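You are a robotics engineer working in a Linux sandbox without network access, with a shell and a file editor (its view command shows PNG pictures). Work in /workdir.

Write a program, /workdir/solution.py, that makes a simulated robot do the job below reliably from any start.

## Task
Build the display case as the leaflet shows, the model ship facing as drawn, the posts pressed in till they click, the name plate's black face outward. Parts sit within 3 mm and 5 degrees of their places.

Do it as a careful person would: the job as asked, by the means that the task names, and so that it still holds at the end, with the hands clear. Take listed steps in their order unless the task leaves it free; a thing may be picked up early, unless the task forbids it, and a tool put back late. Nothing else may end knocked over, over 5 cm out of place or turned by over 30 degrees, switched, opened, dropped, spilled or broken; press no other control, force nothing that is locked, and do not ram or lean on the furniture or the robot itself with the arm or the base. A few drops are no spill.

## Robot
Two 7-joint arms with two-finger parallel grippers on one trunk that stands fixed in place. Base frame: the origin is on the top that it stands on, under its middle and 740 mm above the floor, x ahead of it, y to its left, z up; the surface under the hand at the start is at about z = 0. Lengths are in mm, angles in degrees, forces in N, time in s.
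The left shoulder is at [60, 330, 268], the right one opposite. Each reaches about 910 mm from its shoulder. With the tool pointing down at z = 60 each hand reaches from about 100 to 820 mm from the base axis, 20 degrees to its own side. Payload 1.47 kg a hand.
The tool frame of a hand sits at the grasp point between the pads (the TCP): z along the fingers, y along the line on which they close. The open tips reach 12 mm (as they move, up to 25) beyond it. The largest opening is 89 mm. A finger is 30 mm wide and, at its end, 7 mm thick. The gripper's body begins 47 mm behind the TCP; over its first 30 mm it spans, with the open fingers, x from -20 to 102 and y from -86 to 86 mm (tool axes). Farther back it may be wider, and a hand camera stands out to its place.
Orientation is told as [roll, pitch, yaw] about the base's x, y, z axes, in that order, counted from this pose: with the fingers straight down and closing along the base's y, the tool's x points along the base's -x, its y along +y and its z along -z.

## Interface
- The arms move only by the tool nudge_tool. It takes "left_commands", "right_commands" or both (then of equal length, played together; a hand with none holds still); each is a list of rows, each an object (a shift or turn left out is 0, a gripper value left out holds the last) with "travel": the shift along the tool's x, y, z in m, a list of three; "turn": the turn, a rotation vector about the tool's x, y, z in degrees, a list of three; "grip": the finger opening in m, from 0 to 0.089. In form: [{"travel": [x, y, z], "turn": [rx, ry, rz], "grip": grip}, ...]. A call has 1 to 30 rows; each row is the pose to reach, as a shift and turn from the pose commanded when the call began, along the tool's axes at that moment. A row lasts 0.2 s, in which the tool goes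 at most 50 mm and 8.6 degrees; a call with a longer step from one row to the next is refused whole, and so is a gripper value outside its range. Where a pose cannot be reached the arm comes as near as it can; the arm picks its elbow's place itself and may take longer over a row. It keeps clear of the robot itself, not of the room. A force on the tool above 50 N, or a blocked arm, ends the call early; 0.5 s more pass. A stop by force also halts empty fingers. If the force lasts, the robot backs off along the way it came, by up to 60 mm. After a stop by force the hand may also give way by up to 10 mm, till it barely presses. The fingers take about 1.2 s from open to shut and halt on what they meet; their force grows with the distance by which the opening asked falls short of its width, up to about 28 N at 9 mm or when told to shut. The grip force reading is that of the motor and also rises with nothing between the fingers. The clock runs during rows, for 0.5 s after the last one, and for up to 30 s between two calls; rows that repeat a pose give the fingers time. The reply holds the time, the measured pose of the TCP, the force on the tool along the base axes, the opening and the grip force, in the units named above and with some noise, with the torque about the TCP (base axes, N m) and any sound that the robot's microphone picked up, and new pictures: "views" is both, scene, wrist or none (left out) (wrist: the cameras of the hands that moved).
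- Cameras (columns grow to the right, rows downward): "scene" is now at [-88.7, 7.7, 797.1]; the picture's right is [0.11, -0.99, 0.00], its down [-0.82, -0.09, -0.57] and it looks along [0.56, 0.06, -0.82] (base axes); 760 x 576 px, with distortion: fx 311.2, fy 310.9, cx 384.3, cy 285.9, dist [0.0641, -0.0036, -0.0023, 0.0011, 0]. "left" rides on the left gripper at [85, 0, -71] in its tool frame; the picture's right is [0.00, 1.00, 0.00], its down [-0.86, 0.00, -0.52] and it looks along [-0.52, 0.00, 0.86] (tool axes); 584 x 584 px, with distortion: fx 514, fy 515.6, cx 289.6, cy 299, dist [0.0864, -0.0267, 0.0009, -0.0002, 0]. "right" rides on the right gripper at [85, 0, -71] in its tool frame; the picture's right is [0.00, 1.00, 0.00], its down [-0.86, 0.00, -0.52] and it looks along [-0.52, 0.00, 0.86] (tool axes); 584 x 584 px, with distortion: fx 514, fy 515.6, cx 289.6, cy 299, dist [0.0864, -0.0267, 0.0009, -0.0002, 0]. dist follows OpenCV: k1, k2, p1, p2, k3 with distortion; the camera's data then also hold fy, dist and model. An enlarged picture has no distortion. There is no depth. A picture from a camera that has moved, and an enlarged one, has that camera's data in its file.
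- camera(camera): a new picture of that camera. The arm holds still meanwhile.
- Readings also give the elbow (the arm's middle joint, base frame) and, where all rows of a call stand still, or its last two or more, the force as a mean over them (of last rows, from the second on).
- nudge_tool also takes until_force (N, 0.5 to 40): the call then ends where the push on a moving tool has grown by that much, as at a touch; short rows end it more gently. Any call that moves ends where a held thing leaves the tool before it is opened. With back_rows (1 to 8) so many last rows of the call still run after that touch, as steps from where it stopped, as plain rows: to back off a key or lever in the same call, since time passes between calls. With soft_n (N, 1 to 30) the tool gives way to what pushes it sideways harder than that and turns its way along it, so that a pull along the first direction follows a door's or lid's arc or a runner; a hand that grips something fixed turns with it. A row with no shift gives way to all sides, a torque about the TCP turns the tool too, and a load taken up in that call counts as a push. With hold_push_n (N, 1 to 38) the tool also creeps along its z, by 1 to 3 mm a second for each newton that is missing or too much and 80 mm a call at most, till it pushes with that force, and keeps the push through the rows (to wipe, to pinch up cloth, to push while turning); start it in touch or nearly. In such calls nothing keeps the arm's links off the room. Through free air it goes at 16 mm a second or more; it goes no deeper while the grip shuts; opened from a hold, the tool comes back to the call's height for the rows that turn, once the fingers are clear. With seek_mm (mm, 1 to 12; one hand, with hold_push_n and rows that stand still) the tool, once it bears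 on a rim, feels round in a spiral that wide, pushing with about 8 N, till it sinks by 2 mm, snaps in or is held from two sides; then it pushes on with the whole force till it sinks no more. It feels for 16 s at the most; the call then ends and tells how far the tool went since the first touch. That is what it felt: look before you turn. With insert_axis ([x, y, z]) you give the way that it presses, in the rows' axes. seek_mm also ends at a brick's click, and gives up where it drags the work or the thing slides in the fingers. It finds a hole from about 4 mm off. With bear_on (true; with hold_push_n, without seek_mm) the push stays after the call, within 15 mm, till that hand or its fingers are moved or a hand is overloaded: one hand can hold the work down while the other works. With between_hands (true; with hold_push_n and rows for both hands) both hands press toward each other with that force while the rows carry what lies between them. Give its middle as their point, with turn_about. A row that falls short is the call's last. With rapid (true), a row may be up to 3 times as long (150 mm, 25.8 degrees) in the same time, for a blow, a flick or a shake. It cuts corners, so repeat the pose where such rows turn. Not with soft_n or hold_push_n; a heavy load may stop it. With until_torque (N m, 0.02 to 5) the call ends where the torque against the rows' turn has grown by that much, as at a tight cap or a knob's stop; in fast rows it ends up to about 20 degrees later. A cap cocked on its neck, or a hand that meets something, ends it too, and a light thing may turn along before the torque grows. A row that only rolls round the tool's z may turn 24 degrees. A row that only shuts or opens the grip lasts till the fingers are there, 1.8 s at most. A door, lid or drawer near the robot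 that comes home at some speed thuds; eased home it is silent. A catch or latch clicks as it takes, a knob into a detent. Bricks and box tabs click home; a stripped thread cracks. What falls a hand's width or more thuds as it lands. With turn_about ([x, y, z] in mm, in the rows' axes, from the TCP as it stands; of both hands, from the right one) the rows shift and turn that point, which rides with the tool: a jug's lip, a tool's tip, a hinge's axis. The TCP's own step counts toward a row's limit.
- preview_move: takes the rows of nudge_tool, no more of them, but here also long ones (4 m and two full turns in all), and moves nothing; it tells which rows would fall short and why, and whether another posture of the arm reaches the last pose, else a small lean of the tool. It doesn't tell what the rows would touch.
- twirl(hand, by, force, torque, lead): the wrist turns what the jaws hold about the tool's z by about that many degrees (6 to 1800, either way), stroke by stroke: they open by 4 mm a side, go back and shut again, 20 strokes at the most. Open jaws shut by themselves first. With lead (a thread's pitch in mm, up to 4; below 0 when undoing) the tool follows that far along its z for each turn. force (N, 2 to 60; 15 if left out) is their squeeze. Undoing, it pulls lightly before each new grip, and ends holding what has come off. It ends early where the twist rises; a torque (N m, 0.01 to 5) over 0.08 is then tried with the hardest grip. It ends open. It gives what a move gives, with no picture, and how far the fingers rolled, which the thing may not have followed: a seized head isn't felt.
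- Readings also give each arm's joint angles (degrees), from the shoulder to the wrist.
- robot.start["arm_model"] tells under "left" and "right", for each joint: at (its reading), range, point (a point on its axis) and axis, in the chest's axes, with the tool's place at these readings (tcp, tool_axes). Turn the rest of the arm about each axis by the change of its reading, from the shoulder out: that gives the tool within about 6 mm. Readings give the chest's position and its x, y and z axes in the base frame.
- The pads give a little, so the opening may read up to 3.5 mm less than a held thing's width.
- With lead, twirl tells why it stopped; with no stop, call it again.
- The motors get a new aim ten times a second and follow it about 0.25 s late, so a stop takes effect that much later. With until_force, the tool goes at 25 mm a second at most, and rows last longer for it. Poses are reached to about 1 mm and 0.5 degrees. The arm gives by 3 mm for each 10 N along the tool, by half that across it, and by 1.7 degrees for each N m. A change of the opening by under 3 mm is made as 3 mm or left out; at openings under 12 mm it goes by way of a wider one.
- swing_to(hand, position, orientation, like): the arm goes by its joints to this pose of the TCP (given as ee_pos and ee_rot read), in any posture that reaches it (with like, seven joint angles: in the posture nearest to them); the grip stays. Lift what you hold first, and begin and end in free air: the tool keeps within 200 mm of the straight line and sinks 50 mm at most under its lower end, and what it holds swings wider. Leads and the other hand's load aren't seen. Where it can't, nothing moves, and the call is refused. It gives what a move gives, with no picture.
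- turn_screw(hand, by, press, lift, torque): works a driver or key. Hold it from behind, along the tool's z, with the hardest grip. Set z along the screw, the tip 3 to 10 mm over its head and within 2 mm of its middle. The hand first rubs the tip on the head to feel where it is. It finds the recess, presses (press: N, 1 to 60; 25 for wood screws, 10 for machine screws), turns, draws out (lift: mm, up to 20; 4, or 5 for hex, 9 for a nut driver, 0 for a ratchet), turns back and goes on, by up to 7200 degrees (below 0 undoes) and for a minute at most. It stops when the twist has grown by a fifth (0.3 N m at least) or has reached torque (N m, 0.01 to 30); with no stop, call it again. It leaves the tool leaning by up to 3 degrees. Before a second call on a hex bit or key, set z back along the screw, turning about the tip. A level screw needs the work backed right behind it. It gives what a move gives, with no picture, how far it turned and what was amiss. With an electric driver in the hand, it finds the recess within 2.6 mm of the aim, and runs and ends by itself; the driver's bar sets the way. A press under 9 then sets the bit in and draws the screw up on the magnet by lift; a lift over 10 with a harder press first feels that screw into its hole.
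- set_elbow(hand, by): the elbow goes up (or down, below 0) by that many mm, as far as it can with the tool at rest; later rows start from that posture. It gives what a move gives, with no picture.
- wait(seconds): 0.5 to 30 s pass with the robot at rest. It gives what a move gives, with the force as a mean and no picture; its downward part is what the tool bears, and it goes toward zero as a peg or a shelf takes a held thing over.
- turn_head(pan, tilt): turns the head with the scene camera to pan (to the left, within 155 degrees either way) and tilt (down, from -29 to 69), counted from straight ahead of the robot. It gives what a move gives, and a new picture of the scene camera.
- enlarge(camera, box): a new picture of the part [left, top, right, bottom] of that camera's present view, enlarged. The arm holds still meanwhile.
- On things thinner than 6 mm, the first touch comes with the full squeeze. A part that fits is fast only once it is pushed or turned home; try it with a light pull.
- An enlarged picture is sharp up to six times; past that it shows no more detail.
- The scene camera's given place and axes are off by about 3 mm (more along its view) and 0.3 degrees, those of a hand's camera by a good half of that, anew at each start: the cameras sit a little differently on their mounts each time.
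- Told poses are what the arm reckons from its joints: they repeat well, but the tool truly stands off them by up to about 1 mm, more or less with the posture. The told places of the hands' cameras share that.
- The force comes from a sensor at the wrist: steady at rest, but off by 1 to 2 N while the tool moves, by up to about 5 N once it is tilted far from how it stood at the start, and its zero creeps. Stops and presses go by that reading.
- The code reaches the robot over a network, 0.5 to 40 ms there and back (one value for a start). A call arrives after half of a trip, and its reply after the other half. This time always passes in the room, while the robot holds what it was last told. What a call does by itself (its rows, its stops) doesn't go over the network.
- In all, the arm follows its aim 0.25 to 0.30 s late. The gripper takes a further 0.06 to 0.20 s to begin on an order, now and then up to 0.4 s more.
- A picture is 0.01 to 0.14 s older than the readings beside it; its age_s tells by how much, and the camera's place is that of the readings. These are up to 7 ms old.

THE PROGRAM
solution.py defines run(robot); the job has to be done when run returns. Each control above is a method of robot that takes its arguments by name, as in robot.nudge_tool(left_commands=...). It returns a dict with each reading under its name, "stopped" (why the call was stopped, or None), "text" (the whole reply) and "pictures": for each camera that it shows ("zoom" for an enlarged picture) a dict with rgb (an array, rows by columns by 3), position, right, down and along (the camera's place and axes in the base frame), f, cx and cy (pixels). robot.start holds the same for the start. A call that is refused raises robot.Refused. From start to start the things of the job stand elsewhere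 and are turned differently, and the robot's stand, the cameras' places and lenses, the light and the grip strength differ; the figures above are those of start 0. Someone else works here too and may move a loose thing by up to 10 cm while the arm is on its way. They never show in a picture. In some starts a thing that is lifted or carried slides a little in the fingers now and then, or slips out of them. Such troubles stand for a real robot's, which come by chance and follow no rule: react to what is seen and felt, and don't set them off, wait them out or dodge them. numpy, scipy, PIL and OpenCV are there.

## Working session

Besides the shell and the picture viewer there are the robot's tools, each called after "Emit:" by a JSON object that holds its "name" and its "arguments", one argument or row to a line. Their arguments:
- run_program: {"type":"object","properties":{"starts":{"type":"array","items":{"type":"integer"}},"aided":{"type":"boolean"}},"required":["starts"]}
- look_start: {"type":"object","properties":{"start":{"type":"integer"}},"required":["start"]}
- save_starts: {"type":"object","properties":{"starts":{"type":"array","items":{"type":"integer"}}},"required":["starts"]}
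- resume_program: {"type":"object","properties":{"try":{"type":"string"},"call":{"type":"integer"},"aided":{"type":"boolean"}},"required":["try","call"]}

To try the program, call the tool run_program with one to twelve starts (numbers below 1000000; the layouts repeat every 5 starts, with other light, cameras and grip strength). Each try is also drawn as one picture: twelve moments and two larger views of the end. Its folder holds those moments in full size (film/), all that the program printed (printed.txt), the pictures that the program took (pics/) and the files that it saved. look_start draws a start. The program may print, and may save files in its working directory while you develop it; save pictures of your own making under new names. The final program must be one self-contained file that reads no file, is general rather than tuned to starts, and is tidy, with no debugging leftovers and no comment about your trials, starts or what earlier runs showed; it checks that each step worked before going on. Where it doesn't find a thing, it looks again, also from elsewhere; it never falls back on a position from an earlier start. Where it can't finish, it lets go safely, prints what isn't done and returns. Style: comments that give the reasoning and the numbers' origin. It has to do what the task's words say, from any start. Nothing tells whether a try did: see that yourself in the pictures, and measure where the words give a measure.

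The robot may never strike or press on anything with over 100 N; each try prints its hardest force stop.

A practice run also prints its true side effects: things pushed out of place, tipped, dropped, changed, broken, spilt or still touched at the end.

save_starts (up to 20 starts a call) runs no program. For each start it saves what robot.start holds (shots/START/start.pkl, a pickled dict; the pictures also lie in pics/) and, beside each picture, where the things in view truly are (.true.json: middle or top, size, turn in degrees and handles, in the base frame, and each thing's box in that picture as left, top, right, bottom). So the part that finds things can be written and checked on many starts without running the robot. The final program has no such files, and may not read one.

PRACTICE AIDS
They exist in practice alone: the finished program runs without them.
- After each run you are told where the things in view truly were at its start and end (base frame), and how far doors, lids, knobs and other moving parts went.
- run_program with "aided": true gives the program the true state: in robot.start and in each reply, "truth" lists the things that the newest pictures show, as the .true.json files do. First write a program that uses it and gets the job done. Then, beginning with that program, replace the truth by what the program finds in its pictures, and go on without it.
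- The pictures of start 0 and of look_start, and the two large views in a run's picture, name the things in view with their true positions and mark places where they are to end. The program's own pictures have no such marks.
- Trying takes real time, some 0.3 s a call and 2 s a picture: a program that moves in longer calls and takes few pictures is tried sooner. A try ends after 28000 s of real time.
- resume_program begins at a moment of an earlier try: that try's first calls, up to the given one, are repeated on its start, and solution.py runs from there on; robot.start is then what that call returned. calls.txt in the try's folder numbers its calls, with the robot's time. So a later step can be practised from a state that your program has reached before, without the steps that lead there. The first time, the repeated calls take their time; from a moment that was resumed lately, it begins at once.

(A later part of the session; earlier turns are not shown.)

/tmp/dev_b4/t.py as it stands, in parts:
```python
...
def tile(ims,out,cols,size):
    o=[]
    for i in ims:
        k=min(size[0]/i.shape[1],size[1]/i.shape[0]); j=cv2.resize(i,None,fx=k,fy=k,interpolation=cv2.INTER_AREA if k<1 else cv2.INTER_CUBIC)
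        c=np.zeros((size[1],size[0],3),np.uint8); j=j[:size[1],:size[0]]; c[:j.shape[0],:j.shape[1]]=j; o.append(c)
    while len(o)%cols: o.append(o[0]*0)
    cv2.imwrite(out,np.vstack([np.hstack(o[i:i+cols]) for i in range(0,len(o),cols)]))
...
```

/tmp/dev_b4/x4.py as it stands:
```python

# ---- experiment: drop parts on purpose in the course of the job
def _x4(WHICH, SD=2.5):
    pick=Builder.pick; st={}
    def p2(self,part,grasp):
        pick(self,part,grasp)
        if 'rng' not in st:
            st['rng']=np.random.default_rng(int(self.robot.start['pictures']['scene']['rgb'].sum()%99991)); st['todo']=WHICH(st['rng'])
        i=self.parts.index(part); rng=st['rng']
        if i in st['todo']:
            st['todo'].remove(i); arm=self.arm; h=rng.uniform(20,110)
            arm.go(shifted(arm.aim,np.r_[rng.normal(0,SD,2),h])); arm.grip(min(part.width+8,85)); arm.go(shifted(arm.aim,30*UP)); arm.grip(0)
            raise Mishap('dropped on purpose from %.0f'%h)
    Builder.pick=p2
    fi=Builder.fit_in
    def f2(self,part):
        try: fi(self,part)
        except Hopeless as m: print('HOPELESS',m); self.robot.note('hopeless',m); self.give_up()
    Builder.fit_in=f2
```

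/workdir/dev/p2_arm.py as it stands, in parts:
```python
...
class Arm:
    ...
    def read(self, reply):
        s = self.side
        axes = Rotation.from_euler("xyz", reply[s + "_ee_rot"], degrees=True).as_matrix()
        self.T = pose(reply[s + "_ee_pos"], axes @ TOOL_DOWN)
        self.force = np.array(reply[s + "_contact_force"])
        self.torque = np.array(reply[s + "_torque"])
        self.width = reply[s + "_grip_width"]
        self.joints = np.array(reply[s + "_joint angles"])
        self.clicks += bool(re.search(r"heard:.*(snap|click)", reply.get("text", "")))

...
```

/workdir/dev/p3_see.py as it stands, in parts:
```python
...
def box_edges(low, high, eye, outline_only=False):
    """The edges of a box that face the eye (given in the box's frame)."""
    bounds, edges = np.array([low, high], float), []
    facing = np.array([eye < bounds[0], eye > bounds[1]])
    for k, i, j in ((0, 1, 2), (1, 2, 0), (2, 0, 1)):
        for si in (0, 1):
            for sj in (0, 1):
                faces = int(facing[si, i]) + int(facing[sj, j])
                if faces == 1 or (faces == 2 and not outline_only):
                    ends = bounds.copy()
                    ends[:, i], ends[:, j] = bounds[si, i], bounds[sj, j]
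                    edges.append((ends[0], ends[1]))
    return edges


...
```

```bash
cd /workdir; python3 - <<'E'
def sub(f,a,b):
    s=open(f).read(); assert s.count(a)==1,(f,a,s.count(a)); open(f,'w').write(s.replace(a,b))
sub('dev/p3_see.py',"for k, i, j in ((0, 1, 2), (1, 2, 0), (2, 0, 1)):","for i, j in ((1, 2), (2, 0), (0, 1)):")
sub('dev/p2_arm.py',"""        self.torque = np.array(reply[s + "_torque"])\n""","")
E
grep -n "torque" dev/p*.py dev/x4.py | head; dev/mk final; python3 /tmp/unused.py; grep -n -i -E "start [0-9]|trial|debug|layout|earlier run" solution.py; cp solution.py /tmp/final_a.py; head -30 solution.py
```

```text
unused local eye in plinth_marks
"""Builds the display case in the leaflet's order: ship, posts, backdrop, panes, lid, name plate.

Finding. The scene camera finds the plinth, the trays and the loose parts by fitting their edges
to its pictures. Before each grasp and each seating the hand's camera fits them again from close
by, since the seats leave about a millimetre and since someone may have moved a thing meanwhile.

Seating. A part is taken from above and lowered till it bears. The hand's height tells whether it
is in its seat; a post is pressed till it clicks, and ship, lid and name plate are checked by sight.

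Mishaps. A part that slides in the fingers is measured there anew. One that falls is sought, taken
up as it lies, and passed from hand to hand till it is held as its seat needs.

Lengths are in mm, angles in degrees and forces in N; poses are in the base frame unless told otherwise.
"""

import contextlib
import copy
import dataclasses
import functools
import itertools
import re

import cv2
import numpy as np
from scipy.spatial.transform import Rotation

UP = np.array([0.0, 0.0, 1.0])
TOOL_DOWN = np.diag([-1.0, 1.0, -1.0])      # the tool's axes at roll = pitch = yaw = 0
```

Emit:
{"name": "run_program", "arguments": {
  "starts": [48,49,50,51,52,53,54,55,56,57,58,59],
  "aided": false
}}

```text
start 48: the program ran to its end; ended at 575 s after 391 calls; force stops 0; side effects: none; picture: runs/029_start48/film.png
truly, at the start (base frame, mm): plinth middle [408.0, 36.0, 11.0], turned 96.0 degrees; star backdrop middle [361.0, -203.0, 53.0], turned 88.0 degrees; wide pane middle [404.0, -205.0, 53.0], turned 88.0 degrees; narrow pane middle [447.0, -207.0, 53.0], turned 88.0 degrees; narrow pane middle [490.0, -209.0, 53.0], turned 88.0 degrees; name plate middle [533.0, -210.0, 20.0], turned 88.0 degrees; model ship middle [546.0, 263.0, 35.0], turned 89.0 degrees; case lid middle [438.0, 263.0, 20.0], turned 89.0 degrees; corner post middle [341.0, 192.0, 60.0], turned 89.0 degrees; corner post middle [341.0, 240.0, 60.0], turned 89.0 degrees; corner post middle [342.0, 288.0, 60.0], turned 89.0 degrees; corner post middle [342.0, 336.0, 60.0], turned 89.0 degrees; pane tray middle [446.0, -207.0, 11.0], turned 88.0 degrees; post tray middle [454.0, 263.0, 10.0], turned 89.0 degrees; display case leaflet middle [178.0, 38.0, 133.0], turned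 95.0 degrees
truly, at the end (base frame, mm): plinth middle [408.0, 35.0, 11.0], turned 97.0 degrees; star backdrop middle [360.0, 29.0, 67.0], turned 97.0 degrees; wide pane middle [443.0, 39.0, 67.0], turned 97.0 degrees; narrow pane middle [393.0, 95.0, 67.0], turned 7.0 degrees; narrow pane middle [409.0, -28.0, 67.0], turned 7.0 degrees; name plate middle [464.0, 42.0, 26.0], turned 97.0 degrees; model ship middle [401.0, 35.0, 46.0], turned 97.0 degrees; case lid middle [401.0, 33.0, 122.0], turned 97.0 degrees; corner post middle [367.0, -33.0, 62.0], turned 7.0 degrees; corner post middle [352.0, 90.0, 62.0], turned 7.0 degrees; corner post middle [450.0, -22.0, 62.0], turned 7.0 degrees; corner post middle [435.0, 101.0, 62.0], turned 97.0 degrees; post tray middle [453.0, 263.0, 10.0], turned 89.0 degrees; pane tray middle [446.0, -207.0, 11.0], turned 88.0 degrees

start 49: the program ran to its end; ended at 546 s after 382 calls; force stops 0; side effects: none; picture: runs/029_start49/film.png
truly, at the start (base frame, mm): plinth middle [395.0, -6.0, 11.0], turned 93.0 degrees; star backdrop middle [359.0, -216.0, 53.0], turned 86.0 degrees; wide pane middle [401.0, -219.0, 53.0], turned 86.0 degrees; narrow pane middle [444.0, -222.0, 53.0], turned 86.0 degrees; narrow pane middle [487.0, -225.0, 53.0], turned 86.0 degrees; name plate middle [530.0, -228.0, 20.0], turned 86.0 degrees; model ship middle [520.0, 249.0, 35.0], turned 85.0 degrees; case lid middle [412.0, 257.0, 20.0], turned 85.0 degrees; corner post middle [311.0, 193.0, 60.0], turned 85.0 degrees; corner post middle [315.0, 241.0, 60.0], turned 85.0 degrees; corner post middle [318.0, 289.0, 60.0], turned 85.0 degrees; corner post middle [322.0, 337.0, 60.0], turned 85.0 degrees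; post tray middle [428.0, 256.0, 10.0], turned 85.0 degrees; pane tray middle [443.0, -222.0, 11.0], turned 86.0 degrees; display case leaflet middle [164.0, -40.0, 133.0], turned 90.0 degrees
truly, at the end (base frame, mm): plinth middle [396.0, -7.0, 11.0], turned 93.0 degrees; star backdrop middle [347.0, -10.0, 67.0], turned 93.0 degrees; wide pane middle [430.0, -5.0, 67.0], turned 93.0 degrees; narrow pane middle [385.0, 55.0, 67.0], turned 3.0 degrees; narrow pane middle [393.0, -69.0, 67.0], turned 3.0 degrees; name plate middle [451.0, -4.0, 26.0], turned 93.0 degrees; model ship middle [389.0, -6.0, 46.0], turned 94.0 degrees; case lid middle [388.0, -7.0, 122.0], turned 93.0 degrees; corner post middle [350.0, -72.0, 62.0], turned 3.0 degrees; corner post middle [343.0, 52.0, 62.0], turned 3.0 degrees; corner post middle [434.0, -67.0, 62.0], turned 4.0 degrees; corner post middle [427.0, 57.0, 62.0], turned 94.0 degrees; post tray middle [428.0, 256.0, 10.0], turned 85.0 degrees; pane tray middle [443.0, -222.0, 11.0], turned 86.0 degrees

start 50: the program ran to its end; ended at 544 s after 376 calls; force stops 0; side effects: none; picture: runs/029_start50/film.png
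truly, at the start (base frame, mm): plinth middle [438.0, 8.0, 11.0], turned 95.0 degrees; star backdrop middle [359.0, -219.0, 53.0], turned 93.0 degrees; wide pane middle [402.0, -217.0, 53.0], turned 93.0 degrees; narrow pane middle [445.0, -214.0, 53.0], turned 93.0 degrees; narrow pane middle [488.0, -212.0, 53.0], turned 93.0 degrees; name plate middle [531.0, -210.0, 20.0], turned 93.0 degrees; model ship middle [546.0, 260.0, 35.0], turned 87.0 degrees; case lid middle [438.0, 265.0, 20.0], turned 87.0 degrees; corner post middle [338.0, 199.0, 60.0], turned 87.0 degrees; corner post middle [340.0, 247.0, 60.0], turned 87.0 degrees; corner post middle [343.0, 295.0, 60.0], turned 87.0 degrees; corner post middle [346.0, 343.0, 60.0], turned 87.0 degrees; pane tray middle [444.0, -214.0, 11.0], turned 93.0 degrees; post tray middle [454.0, 264.0, 10.0], turned 87.0 degrees; display case leaflet middle [188.0, 60.0, 133.0], turned 90.0 degrees
truly, at the end (base frame, mm): plinth middle [439.0, 8.0, 11.0], turned 95.0 degrees; star backdrop middle [390.0, 4.0, 67.0], turned 95.0 degrees; wide pane middle [474.0, 11.0, 67.0], turned 95.0 degrees; narrow pane middle [427.0, 69.0, 67.0], turned 5.0 degrees; narrow pane middle [437.0, -54.0, 67.0], turned 5.0 degrees; name plate middle [495.0, 13.0, 26.0], turned 94.0 degrees; model ship middle [432.0, 9.0, 46.0], turned 95.0 degrees; case lid middle [433.0, 7.0, 122.0], turned 95.0 degrees; corner post middle [395.0, -58.0, 62.0], turned 5.0 degrees; corner post middle [385.0, 66.0, 62.0], turned 95.0 degrees; corner post middle [479.0, -51.0, 62.0], turned 5.0 degrees; corner post middle [469.0, 73.0, 62.0], turned 95.0 degrees; post tray middle [454.0, 264.0, 10.0], turned 87.0 degrees; pane tray middle [444.0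, -214.0, 11.0], turned 93.0 degrees

start 51: the program ran to its end; ended at 975 s after 560 calls; force stops 0; side effects: none; picture: runs/029_start51/film.png
truly, at the start (base frame, mm): plinth middle [480.0, 190.0, 11.0], turned 42.0 degrees; star backdrop middle [194.0, 50.0, 53.0], turned 56.0 degrees; wide pane middle [230.0, 26.0, 53.0], turned 56.0 degrees; narrow pane middle [265.0, 2.0, 53.0], turned 56.0 degrees; narrow pane middle [301.0, -22.0, 53.0], turned 56.0 degrees; name plate middle [337.0, -46.0, 20.0], turned 56.0 degrees; model ship middle [699.0, 302.0, 35.0], turned 48.0 degrees; case lid middle [619.0, 373.0, 20.0], turned 48.0 degrees; corner post middle [499.0, 384.0, 60.0], turned 48.0 degrees; corner post middle [531.0, 420.0, 60.0], turned 48.0 degrees; corner post middle [564.0, 456.0, 60.0], turned 48.0 degrees; corner post middle [596.0, 491.0, 60.0], turned 48.0 degrees; display case leaflet middle [322.0, 489.0, 133.0], turned 55.0 degrees; pane tray middle [265.0, 2.0, 11.0], turned 56.0 degrees; post tray middle [630.0, 363.0, 10.0], turned 48.0 degrees
truly, at the end (base frame, mm): plinth middle [481.0, 190.0, 11.0], turned 42.0 degrees; star backdrop middle [449.0, 227.0, 67.0], turned -138.0 degrees; wide pane middle [504.0, 164.0, 67.0], turned -138.0 degrees; narrow pane middle [522.0, 237.0, 67.0], turned 132.0 degrees; narrow pane middle [431.0, 154.0, 67.0], turned 132.0 degrees; name plate middle [519.0, 149.0, 26.0], turned 42.0 degrees; model ship middle [477.0, 196.0, 46.0], turned 42.0 degrees; case lid middle [477.0, 195.0, 122.0], turned 42.0 degrees; corner post middle [402.0, 185.0, 62.0], turned 42.0 degrees; corner post middle [494.0, 268.0, 62.0], turned 42.0 degrees; corner post middle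 [459.0, 123.0, 62.0], turned 42.0 degrees; corner post middle [550.0, 206.0, 62.0], turned 42.0 degrees; display case leaflet middle [322.0, 489.0, 133.0], turned 55.0 degrees; post tray middle [630.0, 363.0, 10.0], turned 48.0 degrees
ship: the ship is not seen clearly
ship: the ship is not seen clearly

start 52: the program ran to its end; ended at 523 s after 373 calls; force stops 0; side effects: none; picture: runs/029_start52/film.png
truly, at the start (base frame, mm): plinth middle [447.0, 121.0, 11.0], turned 74.0 degrees; star backdrop middle [350.0, -102.0, 53.0], turned 91.0 degrees; wide pane middle [393.0, -102.0, 53.0], turned 91.0 degrees; narrow pane middle [436.0, -101.0, 53.0], turned 91.0 degrees; narrow pane middle [479.0, -101.0, 53.0], turned 91.0 degrees; name plate middle [522.0, -100.0, 20.0], turned 91.0 degrees; model ship middle [526.0, 363.0, 35.0], turned 89.0 degrees; case lid middle [418.0, 363.0, 20.0], turned 89.0 degrees; corner post middle [322.0, 292.0, 60.0], turned 89.0 degrees; corner post middle [322.0, 340.0, 60.0], turned 89.0 degrees; corner post middle [323.0, 388.0, 60.0], turned 89.0 degrees; corner post middle [323.0, 435.0, 60.0], turned 89.0 degrees; pane tray middle [435.0, -101.0, 11.0], turned 91.0 degrees; post tray middle [434.0, 362.0, 10.0], turned 89.0 degrees; display case leaflet middle [165.0, -9.0, 133.0], turned 90.0 degrees
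truly, at the end (base frame, mm): plinth middle [448.0, 120.0, 11.0], turned 75.0 degrees; star backdrop middle [401.0, 133.0, 67.0], turned 74.0 degrees; wide pane middle [482.0, 111.0, 67.0], turned 75.0 degrees; narrow pane middle [458.0, 182.0, 67.0], turned 165.0 degrees; narrow pane middle [426.0, 62.0, 67.0], turned 165.0 degrees; name plate middle [503.0, 106.0, 26.0], turned 75.0 degrees; model ship middle [442.0, 123.0, 46.0], turned 75.0 degrees; case lid middle [442.0, 122.0, 122.0], turned 75.0 degrees; corner post middle [385.0, 74.0, 62.0], turned 75.0 degrees; corner post middle [418.0, 193.0, 62.0], turned 75.0 degrees; corner post middle [466.0, 51.0, 62.0], turned 75.0 degrees; corner post middle [499.0, 171.0, 62.0], turned 75.0 degrees; post tray middle [434.0, 362.0, 10.0], turned 89.0 degrees

start 53: the program ran to its end; ended at 581 s after 405 calls; force stops 0; side effects: none; picture: runs/029_start53/film.png
truly, at the start (base frame, mm): plinth middle [408.0, 36.0, 11.0], turned 96.0 degrees; star backdrop middle [361.0, -203.0, 53.0], turned 88.0 degrees; wide pane middle [404.0, -205.0, 53.0], turned 88.0 degrees; narrow pane middle [447.0, -207.0, 53.0], turned 88.0 degrees; narrow pane middle [490.0, -209.0, 53.0], turned 88.0 degrees; name plate middle [533.0, -210.0, 20.0], turned 88.0 degrees; model ship middle [546.0, 263.0, 35.0], turned 89.0 degrees; case lid middle [438.0, 263.0, 20.0], turned 89.0 degrees; corner post middle [341.0, 192.0, 60.0], turned 89.0 degrees; corner post middle [341.0, 240.0, 60.0], turned 89.0 degrees; corner post middle [342.0, 288.0, 60.0], turned 89.0 degrees; corner post middle [342.0, 336.0, 60.0], turned 89.0 degrees; pane tray middle [446.0, -207.0, 11.0], turned 88.0 degrees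; post tray middle [454.0, 263.0, 10.0], turned 89.0 degrees; display case leaflet middle [178.0, 38.0, 133.0], turned 95.0 degrees
truly, at the end (base frame, mm): plinth middle [409.0, 36.0, 11.0], turned 96.0 degrees; star backdrop middle [360.0, 31.0, 67.0], turned 96.0 degrees; wide pane middle [444.0, 40.0, 67.0], turned 96.0 degrees; narrow pane middle [396.0, 97.0, 67.0], turned 6.0 degrees; narrow pane middle [409.0, -26.0, 67.0], turned 6.0 degrees; name plate middle [464.0, 42.0, 26.0], turned 96.0 degrees; model ship middle [402.0, 37.0, 46.0], turned 96.0 degrees; case lid middle [402.0, 36.0, 122.0], turned 96.0 degrees; corner post middle [367.0, -31.0, 62.0], turned 6.0 degrees; corner post middle [353.0, 93.0, 62.0], turned 6.0 degrees; corner post middle [450.0, -22.0, 62.0], turned 6.0 degrees; corner post middle [437.0, 102.0, 62.0], turned 96.0 degrees; post tray middle [453.0, 262.0, 10.0], turned 89.0 degrees; pane tray middle [446.0, -207.0, 11.0], turned 88.0 degrees
post: the post stops 10 mm over its seat

start 54: the program ran to its end; ended at 524 s after 370 calls; force stops 0; side effects: none; picture: runs/029_start54/film.png
truly, at the start (base frame, mm): plinth middle [395.0, -6.0, 11.0], turned 93.0 degrees; star backdrop middle [359.0, -216.0, 53.0], turned 86.0 degrees; wide pane middle [401.0, -219.0, 53.0], turned 86.0 degrees; narrow pane middle [444.0, -222.0, 53.0], turned 86.0 degrees; narrow pane middle [487.0, -225.0, 53.0], turned 86.0 degrees; name plate middle [530.0, -228.0, 20.0], turned 86.0 degrees; model ship middle [520.0, 249.0, 35.0], turned 85.0 degrees; case lid middle [412.0, 257.0, 20.0], turned 85.0 degrees; corner post middle [311.0, 193.0, 60.0], turned 85.0 degrees; corner post middle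 [315.0, 241.0, 60.0], turned 85.0 degrees; corner post middle [319.0, 289.0, 60.0], turned 85.0 degrees; corner post middle [322.0, 337.0, 60.0], turned 85.0 degrees; pane tray middle [443.0, -222.0, 11.0], turned 86.0 degrees; display case leaflet middle [164.0, -40.0, 133.0], turned 90.0 degrees; post tray middle [428.0, 256.0, 10.0], turned 85.0 degrees
truly, at the end (base frame, mm): plinth middle [395.0, -7.0, 11.0], turned 93.0 degrees; star backdrop middle [347.0, -9.0, 67.0], turned 93.0 degrees; wide pane middle [431.0, -5.0, 67.0], turned 93.0 degrees; narrow pane middle [385.0, 54.0, 67.0], turned 3.0 degrees; narrow pane middle [392.0, -69.0, 67.0], turned 3.0 degrees; name plate middle [451.0, -4.0, 26.0], turned 94.0 degrees; model ship middle [389.0, -6.0, 46.0], turned 93.0 degrees; case lid middle [389.0, -8.0, 122.0], turned 93.0 degrees; corner post middle [350.0, -72.0, 62.0], turned 3.0 degrees; corner post middle [343.0, 52.0, 62.0], turned 3.0 degrees; corner post middle [434.0, -67.0, 62.0], turned 3.0 degrees; corner post middle [427.0, 57.0, 62.0], turned 93.0 degrees; post tray middle [428.0, 256.0, 10.0], turned 85.0 degrees; pane tray middle [443.0, -222.0, 11.0], turned 86.0 degrees

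start 55: the program ran to its end; ended at 538 s after 371 calls; force stops 0; side effects: none; picture: runs/029_start55/film.png
truly, at the start (base frame, mm): plinth middle [438.0, 8.0, 11.0], turned 95.0 degrees; star backdrop middle [359.0, -219.0, 53.0], turned 93.0 degrees; wide pane middle [402.0, -217.0, 53.0], turned 93.0 degrees; narrow pane middle [445.0, -214.0, 53.0], turned 93.0 degrees; narrow pane middle [488.0, -212.0, 53.0], turned 93.0 degrees; name plate middle [531.0, -210.0, 20.0], turned 93.0 degrees; model ship middle [546.0, 260.0, 35.0], turned 87.0 degrees; case lid middle [438.0, 265.0, 20.0], turned 87.0 degrees; corner post middle [338.0, 199.0, 60.0], turned 87.0 degrees; corner post middle [340.0, 247.0, 60.0], turned 87.0 degrees; corner post middle [343.0, 295.0, 60.0], turned 87.0 degrees; corner post middle [346.0, 343.0, 60.0], turned 87.0 degrees; post tray middle [454.0, 264.0, 10.0], turned 87.0 degrees; pane tray middle [444.0, -214.0, 11.0], turned 93.0 degrees; display case leaflet middle [188.0, 60.0, 133.0], turned 90.0 degrees
truly, at the end (base frame, mm): plinth middle [439.0, 8.0, 11.0], turned 95.0 degrees; star backdrop middle [390.0, 4.0, 67.0], turned 95.0 degrees; wide pane middle [474.0, 11.0, 67.0], turned 95.0 degrees; narrow pane middle [426.0, 69.0, 67.0], turned 5.0 degrees; narrow pane middle [437.0, -54.0, 67.0], turned 5.0 degrees; name plate middle [495.0, 13.0, 26.0], turned 95.0 degrees; model ship middle [432.0, 9.0, 46.0], turned 95.0 degrees; case lid middle [432.0, 7.0, 122.0], turned 95.0 degrees; corner post middle [395.0, -58.0, 62.0], turned 5.0 degrees; corner post middle [385.0, 66.0, 62.0], turned 95.0 degrees; corner post middle [479.0, -51.0, 62.0], turned 5.0 degrees; corner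 post middle [469.0, 73.0, 62.0], turned 95.0 degrees; post tray middle [454.0, 264.0, 10.0], turned 87.0 degrees; pane tray middle [444.0, -214.0, 11.0], turned 93.0 degrees

start 56: the program ran to its end; ended at 517 s after 361 calls; force stops 0; side effects: none; picture: runs/029_start56/film.png
truly, at the start (base frame, mm): plinth middle [480.0, 190.0, 11.0], turned 42.0 degrees; star backdrop middle [194.0, 50.0, 53.0], turned 56.0 degrees; wide pane middle [230.0, 26.0, 53.0], turned 56.0 degrees; narrow pane middle [265.0, 2.0, 53.0], turned 56.0 degrees; narrow pane middle [301.0, -22.0, 53.0], turned 56.0 degrees; name plate middle [337.0, -46.0, 20.0], turned 56.0 degrees; model ship middle [699.0, 302.0, 35.0], turned 48.0 degrees; case lid middle [619.0, 373.0, 20.0], turned 48.0 degrees; corner post middle [499.0, 384.0, 60.0], turned 48.0 degrees; corner post middle [531.0, 420.0, 60.0], turned 48.0 degrees; corner post middle [564.0, 456.0, 60.0], turned 48.0 degrees; corner post middle [596.0, 491.0, 60.0], turned 48.0 degrees; display case leaflet middle [322.0, 489.0, 133.0], turned 55.0 degrees; pane tray middle [265.0, 2.0, 11.0], turned 56.0 degrees; post tray middle [630.0, 363.0, 10.0], turned 48.0 degrees
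truly, at the end (base frame, mm): plinth middle [482.0, 189.0, 11.0], turned 42.0 degrees; star backdrop middle [449.0, 226.0, 67.0], turned -138.0 degrees; wide pane middle [505.0, 164.0, 67.0], turned -138.0 degrees; narrow pane middle [523.0, 236.0, 67.0], turned 132.0 degrees; narrow pane middle [431.0, 153.0, 67.0], turned 132.0 degrees; name plate middle [519.0, 148.0, 26.0], turned 42.0 degrees; model ship middle [478.0, 195.0, 46.0], turned 42.0 degrees; case lid middle [477.0, 195.0, 122.0], turned 42.0 degrees; corner post middle [403.0, 184.0, 62.0], turned 42.0 degrees; corner post middle [495.0, 267.0, 62.0], turned 42.0 degrees; corner post middle [459.0, 122.0, 62.0], turned 42.0 degrees; corner post middle [551.0, 205.0, 62.0], turned 42.0 degrees; display case leaflet middle [322.0, 489.0, 133.0], turned 55.0 degrees; post tray middle [630.0, 363.0, 10.0], turned 48.0 degrees

start 57: the program ran to its end; ended at 546 s after 384 calls; force stops 0; side effects: none; picture: runs/029_start57/film.png
truly, at the start (base frame, mm): plinth middle [447.0, 121.0, 11.0], turned 74.0 degrees; star backdrop middle [350.0, -102.0, 53.0], turned 91.0 degrees; wide pane middle [393.0, -102.0, 53.0], turned 91.0 degrees; narrow pane middle [436.0, -101.0, 53.0], turned 91.0 degrees; narrow pane middle [479.0, -101.0, 53.0], turned 91.0 degrees; name plate middle [522.0, -100.0, 20.0], turned 91.0 degrees; model ship middle [526.0, 362.0, 35.0], turned 89.0 degrees; case lid middle [418.0, 362.0, 20.0], turned 89.0 degrees; corner post middle [322.0, 291.0, 60.0], turned 89.0 degrees; corner post middle [322.0, 339.0, 60.0], turned 89.0 degrees; corner post middle [323.0, 387.0, 60.0], turned 89.0 degrees; corner post middle [323.0, 435.0, 60.0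], turned 89.0 degrees; pane tray middle [435.0, -101.0, 11.0], turned 91.0 degrees; display case leaflet middle [165.0, -9.0, 133.0], turned 90.0 degrees; post tray middle [434.0, 362.0, 10.0], turned 89.0 degrees
truly, at the end (base frame, mm): plinth middle [447.0, 121.0, 11.0], turned 74.0 degrees; star backdrop middle [400.0, 134.0, 67.0], turned 74.0 degrees; wide pane middle [480.0, 111.0, 67.0], turned 74.0 degrees; narrow pane middle [458.0, 182.0, 67.0], turned 164.0 degrees; narrow pane middle [423.0, 63.0, 67.0], turned 164.0 degrees; name plate middle [501.0, 106.0, 26.0], turned 74.0 degrees; model ship middle [441.0, 124.0, 46.0], turned 74.0 degrees; case lid middle [441.0, 123.0, 122.0], turned 74.0 degrees; corner post middle [383.0, 75.0, 62.0], turned 74.0 degrees; corner post middle [417.0, 194.0, 62.0], turned 74.0 degrees; corner post middle [463.0, 52.0, 62.0], turned 74.0 degrees; corner post middle [498.0, 171.0, 62.0], turned 74.0 degrees; post tray middle [434.0, 362.0, 10.0], turned 89.0 degrees

start 58: the program ran to its end; ended at 629 s after 402 calls; force stops 0; side effects: none; picture: runs/029_start58/film.png
truly, at the start (base frame, mm): plinth middle [408.0, 36.0, 11.0], turned 96.0 degrees; star backdrop middle [361.0, -203.0, 53.0], turned 88.0 degrees; wide pane middle [404.0, -205.0, 53.0], turned 88.0 degrees; narrow pane middle [447.0, -207.0, 53.0], turned 88.0 degrees; narrow pane middle [490.0, -209.0, 53.0], turned 88.0 degrees; name plate middle [533.0, -210.0, 20.0], turned 88.0 degrees; model ship middle [546.0, 263.0, 35.0], turned 89.0 degrees; case lid middle [438.0, 263.0, 20.0], turned 89.0 degrees; corner post middle [341.0, 192.0, 60.0], turned 89.0 degrees; corner post middle [341.0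, 240.0, 60.0], turned 89.0 degrees; corner post middle [342.0, 288.0, 60.0], turned 89.0 degrees; corner post middle [342.0, 336.0, 60.0], turned 89.0 degrees; pane tray middle [446.0, -207.0, 11.0], turned 88.0 degrees; post tray middle [454.0, 263.0, 10.0], turned 89.0 degrees; display case leaflet middle [178.0, 38.0, 133.0], turned 95.0 degrees
truly, at the end (base frame, mm): plinth middle [408.0, 36.0, 11.0], turned 97.0 degrees; star backdrop middle [359.0, 31.0, 67.0], turned 96.0 degrees; wide pane middle [443.0, 40.0, 67.0], turned 96.0 degrees; narrow pane middle [395.0, 97.0, 67.0], turned 6.0 degrees; narrow pane middle [408.0, -26.0, 67.0], turned 6.0 degrees; name plate middle [464.0, 42.0, 26.0], turned 97.0 degrees; model ship middle [401.0, 36.0, 46.0], turned 97.0 degrees; case lid middle [402.0, 35.0, 122.0], turned 97.0 degrees; corner post middle [367.0, -31.0, 62.0], turned 7.0 degrees; corner post middle [352.0, 92.0, 62.0], turned 7.0 degrees; corner post middle [450.0, -22.0, 62.0], turned 7.0 degrees; corner post middle [436.0, 101.0, 62.0], turned 97.0 degrees; post tray middle [453.0, 263.0, 10.0], turned 89.0 degrees; pane tray middle [446.0, -207.0, 11.0], turned 88.0 degrees
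name plate: stopped in row 1 (right hand): the held thing left the tool; the commanded pose is now the measured one

start 59: the program ran to its end; ended at 580 s after 397 calls; force stops 0; side effects: none; picture: runs/029_start59/film.png
truly, at the start (base frame, mm): plinth middle [395.0, -6.0, 11.0], turned 93.0 degrees; star backdrop middle [359.0, -216.0, 53.0], turned 86.0 degrees; wide pane middle [401.0, -219.0, 53.0], turned 86.0 degrees; narrow pane middle [444.0, -222.0, 53.0], turned 86.0 degrees; narrow pane middle [487.0, -225.0, 53.0], turned 86.0 degrees; name plate middle [530.0, -228.0, 20.0], turned 86.0 degrees; model ship middle [520.0, 249.0, 35.0], turned 85.0 degrees; case lid middle [412.0, 257.0, 20.0], turned 85.0 degrees; corner post middle [311.0, 193.0, 60.0], turned 85.0 degrees; corner post middle [315.0, 241.0, 60.0], turned 85.0 degrees; corner post middle [319.0, 289.0, 60.0], turned 85.0 degrees; corner post middle [322.0, 337.0, 60.0], turned 85.0 degrees; post tray middle [428.0, 256.0, 10.0], turned 85.0 degrees; pane tray middle [443.0, -222.0, 11.0], turned 86.0 degrees; display case leaflet middle [164.0, -40.0, 133.0], turned 90.0 degrees
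truly, at the end (base frame, mm): plinth middle [396.0, -7.0, 11.0], turned 94.0 degrees; star backdrop middle [347.0, -11.0, 67.0], turned 94.0 degrees; wide pane middle [431.0, -6.0, 67.0], turned 94.0 degrees; narrow pane middle [386.0, 54.0, 67.0], turned 4.0 degrees; narrow pane middle [393.0, -70.0, 67.0], turned 4.0 degrees; name plate middle [452.0, -4.0, 26.0], turned 94.0 degrees; model ship middle [389.0, -6.0, 46.0], turned 94.0 degrees; case lid middle [390.0, -8.0, 122.0], turned 94.0 degrees; corner post middle [351.0, -72.0, 62.0], turned 4.0 degrees; corner post middle [343.0, 51.0, 62.0], turned 4.0 degrees; corner post middle [435.0, -67.0, 62.0], turned 4.0 degrees; corner post middle [427.0, 57.0, 62.0], turned 94.0 degrees; post tray middle [428.0, 256.0, 10.0], turned 85.0 degrees; pane tray middle [443.0, -222.0, 11.0], turned 86.0 degrees
ship: the ship is not where it was
```

```bash
cd /workdir; ls runs/029_start51 runs/029_start51/film; ls runs/029_start51/pics | wc -l; cat runs/029_start51/printed.txt; sed -n 1,5p runs/029_start51/calls.txt | cut -c1-250; grep -n -E "camera|enlarge|turn_head|swing" runs/029_start51/calls.txt | head -120 | cut -c1-110 | awk '{printf "%s | ", $0} END {print ""}' | cut -c1-6000
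```

```text
runs/029_start51:
calls.txt
film
film.png
pics
printed.txt
solution.py

runs/029_start51/film:
00_0s.png
01_26s.png
02_79s.png
03_92s.png
04_137s.png
05_158s.png
06_222s.png
07_472s.png
08_618s.png
09_725s.png
10_848s.png
11_975s.png
336
ship: the ship is not seen clearly
ship: the ship is not seen clearly
1 1.3 s nudge_tool
2 5.2 s swing_to
3 5.9 s nudge_tool
4 9.1 s swing_to
5 9.1 s camera
2:2 5.2 s swing_to | 4:4 9.1 s swing_to | 5:5 9.1 s camera | 6:6 11.5 s camera | 7:7 11.6 s enlarge | 8:8 12.3 s camera | 9:9 14.3 s camera | 10:10 14.3 s enlarge | 11:11 15.6 s camera | 12:12 15.7 s enlarge | 13:13 16.8 s camera | 14:14 19.6 s camera | 15:15 19.6 s enlarge | 16:16 21.7 s camera | 17:17 21.7 s enlarge | 18:18 23.9 s camera | 19:19 24.0 s enlarge | 20:20 25.2 s camera | 21:21 25.2 s enlarge | 22:22 26.4 s camera | 23:23 26.5 s enlarge | 24:24 27.7 s camera | 25:25 27.7 s enlarge | 26:26 28.9 s camera | 27:27 28.9 s enlarge | 28:28 30.6 s camera | 29:29 30.7 s enlarge | 34:34 47.3 s camera | 38:38 53.6 s camera | 42:42 59.9 s camera | 45:45 65.0 s swing_to | 48:48 67.1 s camera | 52:52 73.0 s camera | 53:53 76.9 s swing_to | 54:54 76.9 s camera | 55:55 76.9 s enlarge | 56:56 78.7 s camera | 57:57 78.7 s enlarge | 58:58 79.6 s camera | 59:59 79.6 s enlarge | 60:60 80.4 s camera | 61:61 80.4 s enlarge | 62:62 81.2 s camera | 63:63 81.2 s enlarge | 64:64 83.4 s turn_head | 65:65 83.4 s camera | 66:66 83.5 s enlarge | 67:67 85.3 s camera | 68:68 85.3 s enlarge | 69:69 86.2 s camera | 70:70 86.3 s enlarge | 71:71 87.2 s camera | 72:72 87.2 s enlarge | 73:73 88.5 s camera | 74:74 88.6 s enlarge | 75:75 90.7 s turn_head | 76:76 90.7 s camera | 77:77 90.8 s enlarge | 78:78 92.3 s camera | 79:79 92.3 s enlarge | 80:80 93.2 s camera | 81:81 93.2 s enlarge | 82:82 94.0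 s camera | 83:83 94.0 s enlarge | 88:88 100.3 s camera | 92:92 106.8 s camera | 93:93 111.0 s swing_to | 94:94 111.0 s camera | 95:95 111.0 s enlarge | 96:96 113.5 s camera | 97:97 113.5 s enlarge | 98:98 114.8 s camera | 99:99 114.8 s enlarge | 100:100 116.1 s camera | 101:101 116.2 s enlarge | 106:106 122.7 s camera | 110:110 130.6 s swing_to | 113:113 132.7 s camera | 114:114 136.8 s swing_to | 115:115 136.8 s camera | 116:116 136.9 s enlarge | 117:117 139.4 s camera | 118:118 139.4 s enlarge | 119:119 140.7 s camera | 120:120 140.7 s enlarge | 121:121 142.1 s camera | 122:122 142.1 s enlarge | 127:127 148.4 s camera | 131:131 154.7 s camera | 132:132 158.5 s swing_to | 133:133 158.5 s camera | 134:134 158.5 s enlarge | 135:135 161.1 s camera | 136:136 161.2 s enlarge | 137:137 162.4 s camera | 138:138 162.5 s enlarge | 139:139 163.8 s camera | 140:140 163.8 s enlarge | 141:141 165.1 s camera | 142:142 165.1 s enlarge | 147:147 171.0 s camera | 151:151 176.1 s camera | 155:155 186.3 s swing_to | 157:157 187.6 s camera | 158:158 190.5 s swing_to | 160:160 191.8 s camera | 161:161 194.9 s swing_to | 163:163 196.2 s camera | 164:164 221.5 s swing_to | 166:166 222.8 s camera | 167:167 228.1 s swing_to | 169:169 229.4 s camera | 170:170 231.0 s swing_to | 172:172 232.3 s camera | 173:173 259.3 s swing_to | 175:175 260.6 s camera | 176:176 265.1 s swing_to | 178:178 266.4 s camera | 179:179 268.1 s swing_to | 181:181 269.4 s camera | 
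```

View /workdir/runs/029_start51/film.png

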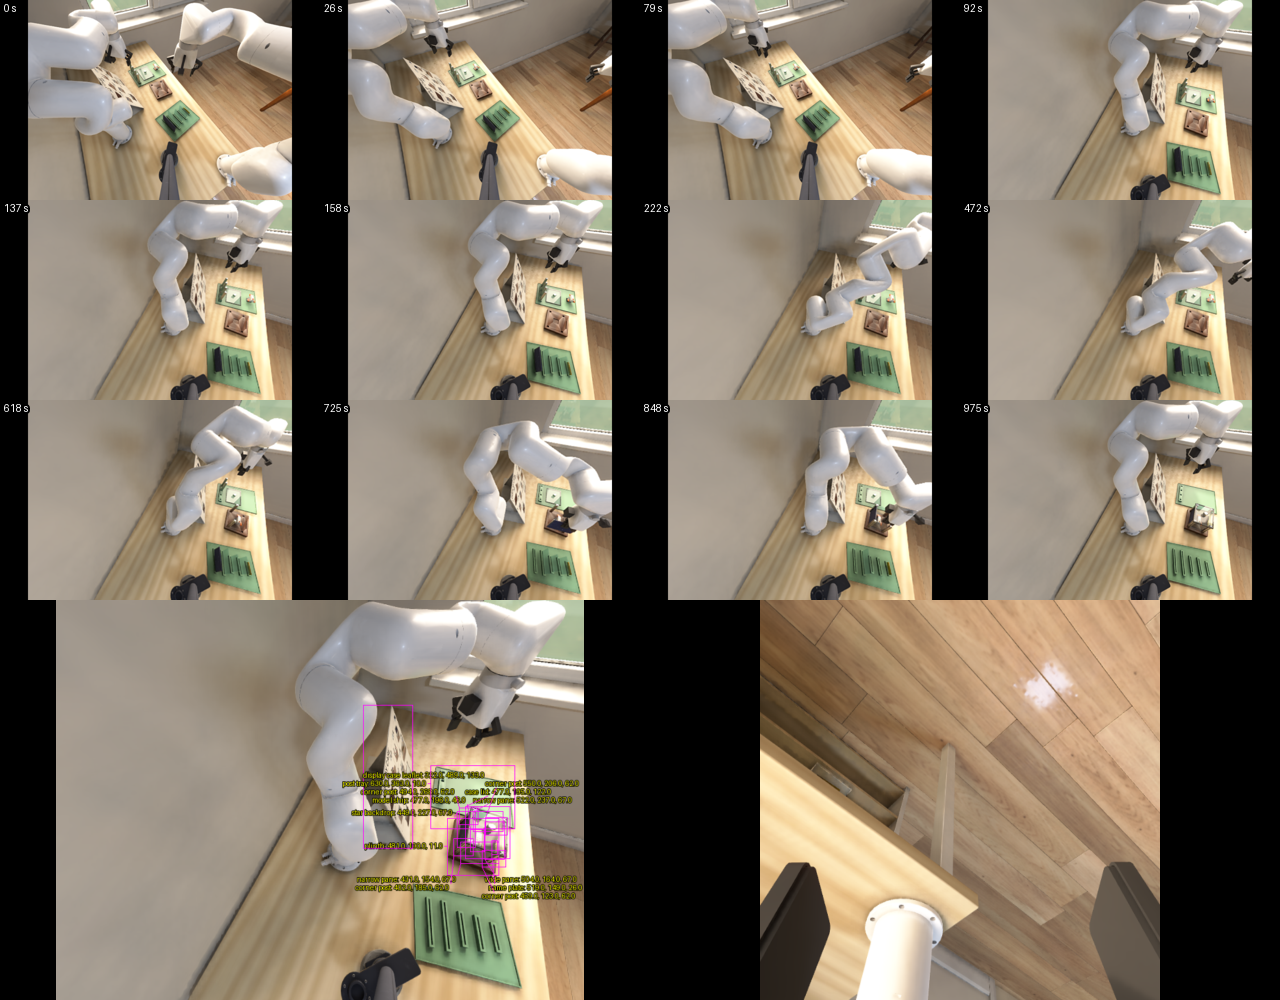

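```bash
cd /workdir; ls runs/029_start51/pics | grep png | head -90 | tr '\n' ' '; echo; cat runs/029_start51/pics/$(ls runs/029_start51/pics | grep json | sed -n 8p); echo; sed -n '1,260p' runs/029_start51/calls.txt | grep -E "camera|enlarge|turn_head" | awk '{printf "%s:%s ", $1, substr($4,1,1)}'
```

```text
000_left.png 000_right.png 000_scene.png 006_scene.png 007_scene.png 008_zoom.png 009_scene.png 010_scene.png 011_zoom.png 012_scene.png 013_zoom.png 014_scene.png 015_scene.png 016_zoom.png 017_scene.png 018_zoom.png 019_scene.png 020_zoom.png 021_scene.png 022_zoom.png 023_scene.png 024_zoom.png 025_scene.png 026_zoom.png 027_scene.png 028_zoom.png 029_scene.png 030_zoom.png 037_left.png 042_left.png 047_left.png 054_left.png 059_left.png 062_scene.png 063_zoom.png 064_scene.png 065_zoom.png 066_scene.png 067_zoom.png 068_scene.png 069_zoom.png 070_scene.png 071_zoom.png 072_scene.png 073_scene.png 074_zoom.png 075_scene.png 076_zoom.png 077_scene.png 078_zoom.png 079_scene.png 080_zoom.png 081_scene.png 082_zoom.png 083_scene.png 084_scene.png 085_zoom.png 086_scene.png 087_zoom.png 088_scene.png 089_zoom.png 090_scene.png 091_zoom.png 097_left.png 102_left.png 105_scene.png 106_zoom.png 107_scene.png 108_zoom.png 109_scene.png 110_zoom.png 111_scene.png 112_zoom.png 118_left.png 126_left.png 129_scene.png 130_zoom.png 131_scene.png 132_zoom.png 133_scene.png 134_zoom.png 135_scene.png 136_zoom.png 141_left.png 146_left.png 148_scene.png 149_zoom.png 150_scene.png 151_zoom.png 152_scene.png 
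{"position": [-92.9, 18.8, 794.8], "right": [0.2695, -0.963, 0.0], "down": [-0.8098, -0.2267, -0.5411], "along": [0.5211, 0.1458, -0.841], "f": 340.9, "cx": 384.3, "cy": 285.9, "fy": 340.6, "dist": [0.0641, -0.0036, -0.0023, 0.0011, 0], "model": "radial", "age_s": 0.053}
5:c 6:c 7:e 8:c 9:c 10:e 11:c 12:e 13:c 14:c 15:e 16:c 17:e 18:c 19:e 20:c 21:e 22:c 23:e 24:c 25:e 26:c 27:e 28:c 29:e 34:c 38:c 42:c 48:c 52:c 54:c 55:e 56:c 57:e 58:c 59:e 60:c 61:e 62:c 63:e 64:t 65:c 66:e 67:c 68:e 69:c 70:e 71:c 72:e 73:c 74:e 75:t 76:c 77:e 78:c 79:e 80:c 81:e 82:c 83:e 88:c 92:c 94:c 95:e 96:c 97:e 98:c 99:e 100:c 101:e 106:c 113:c 115:c 116:e 117:c 118:e 119:c 120:e 121:c 122:e 127:c 131:c 133:c 134:e 135:c 136:e 137:c 138:e 139:c 140:e 141:c 142:e 147:c 151:c 157:c 160:c 163:c 166:c 169:c 172:c 175:c 178:c 181:c 184:c 187:c 190:c 193:c 196:c 199:c 202:c 205:c 208:c 211:c 214:c 217:c 220:c 223:c 226:c 240:c 244:c 250:c 256:c 260:c 
```

```bash
cd /workdir; cat > /tmp/k1.py <<'E'
exec(open('/workdir/dev/t.py').read())
d='/workdir/runs/029_start51/pics/'
fs=['016_zoom','018_zoom','020_zoom','022_zoom','024_zoom','054_left','059_left','063_zoom','097_left','102_left','106_zoom','108_zoom']
ims=[]
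for f in fs:
    im=cv2.imread(d+f+'.png'); cv2.putText(im,f,(5,30),0,1,(0,0,255),2); ims.append(im)
tile(ims,'/tmp/a.png',4,(400,400))
E
python3 /tmp/k1.py
```

```text
(no output)
```

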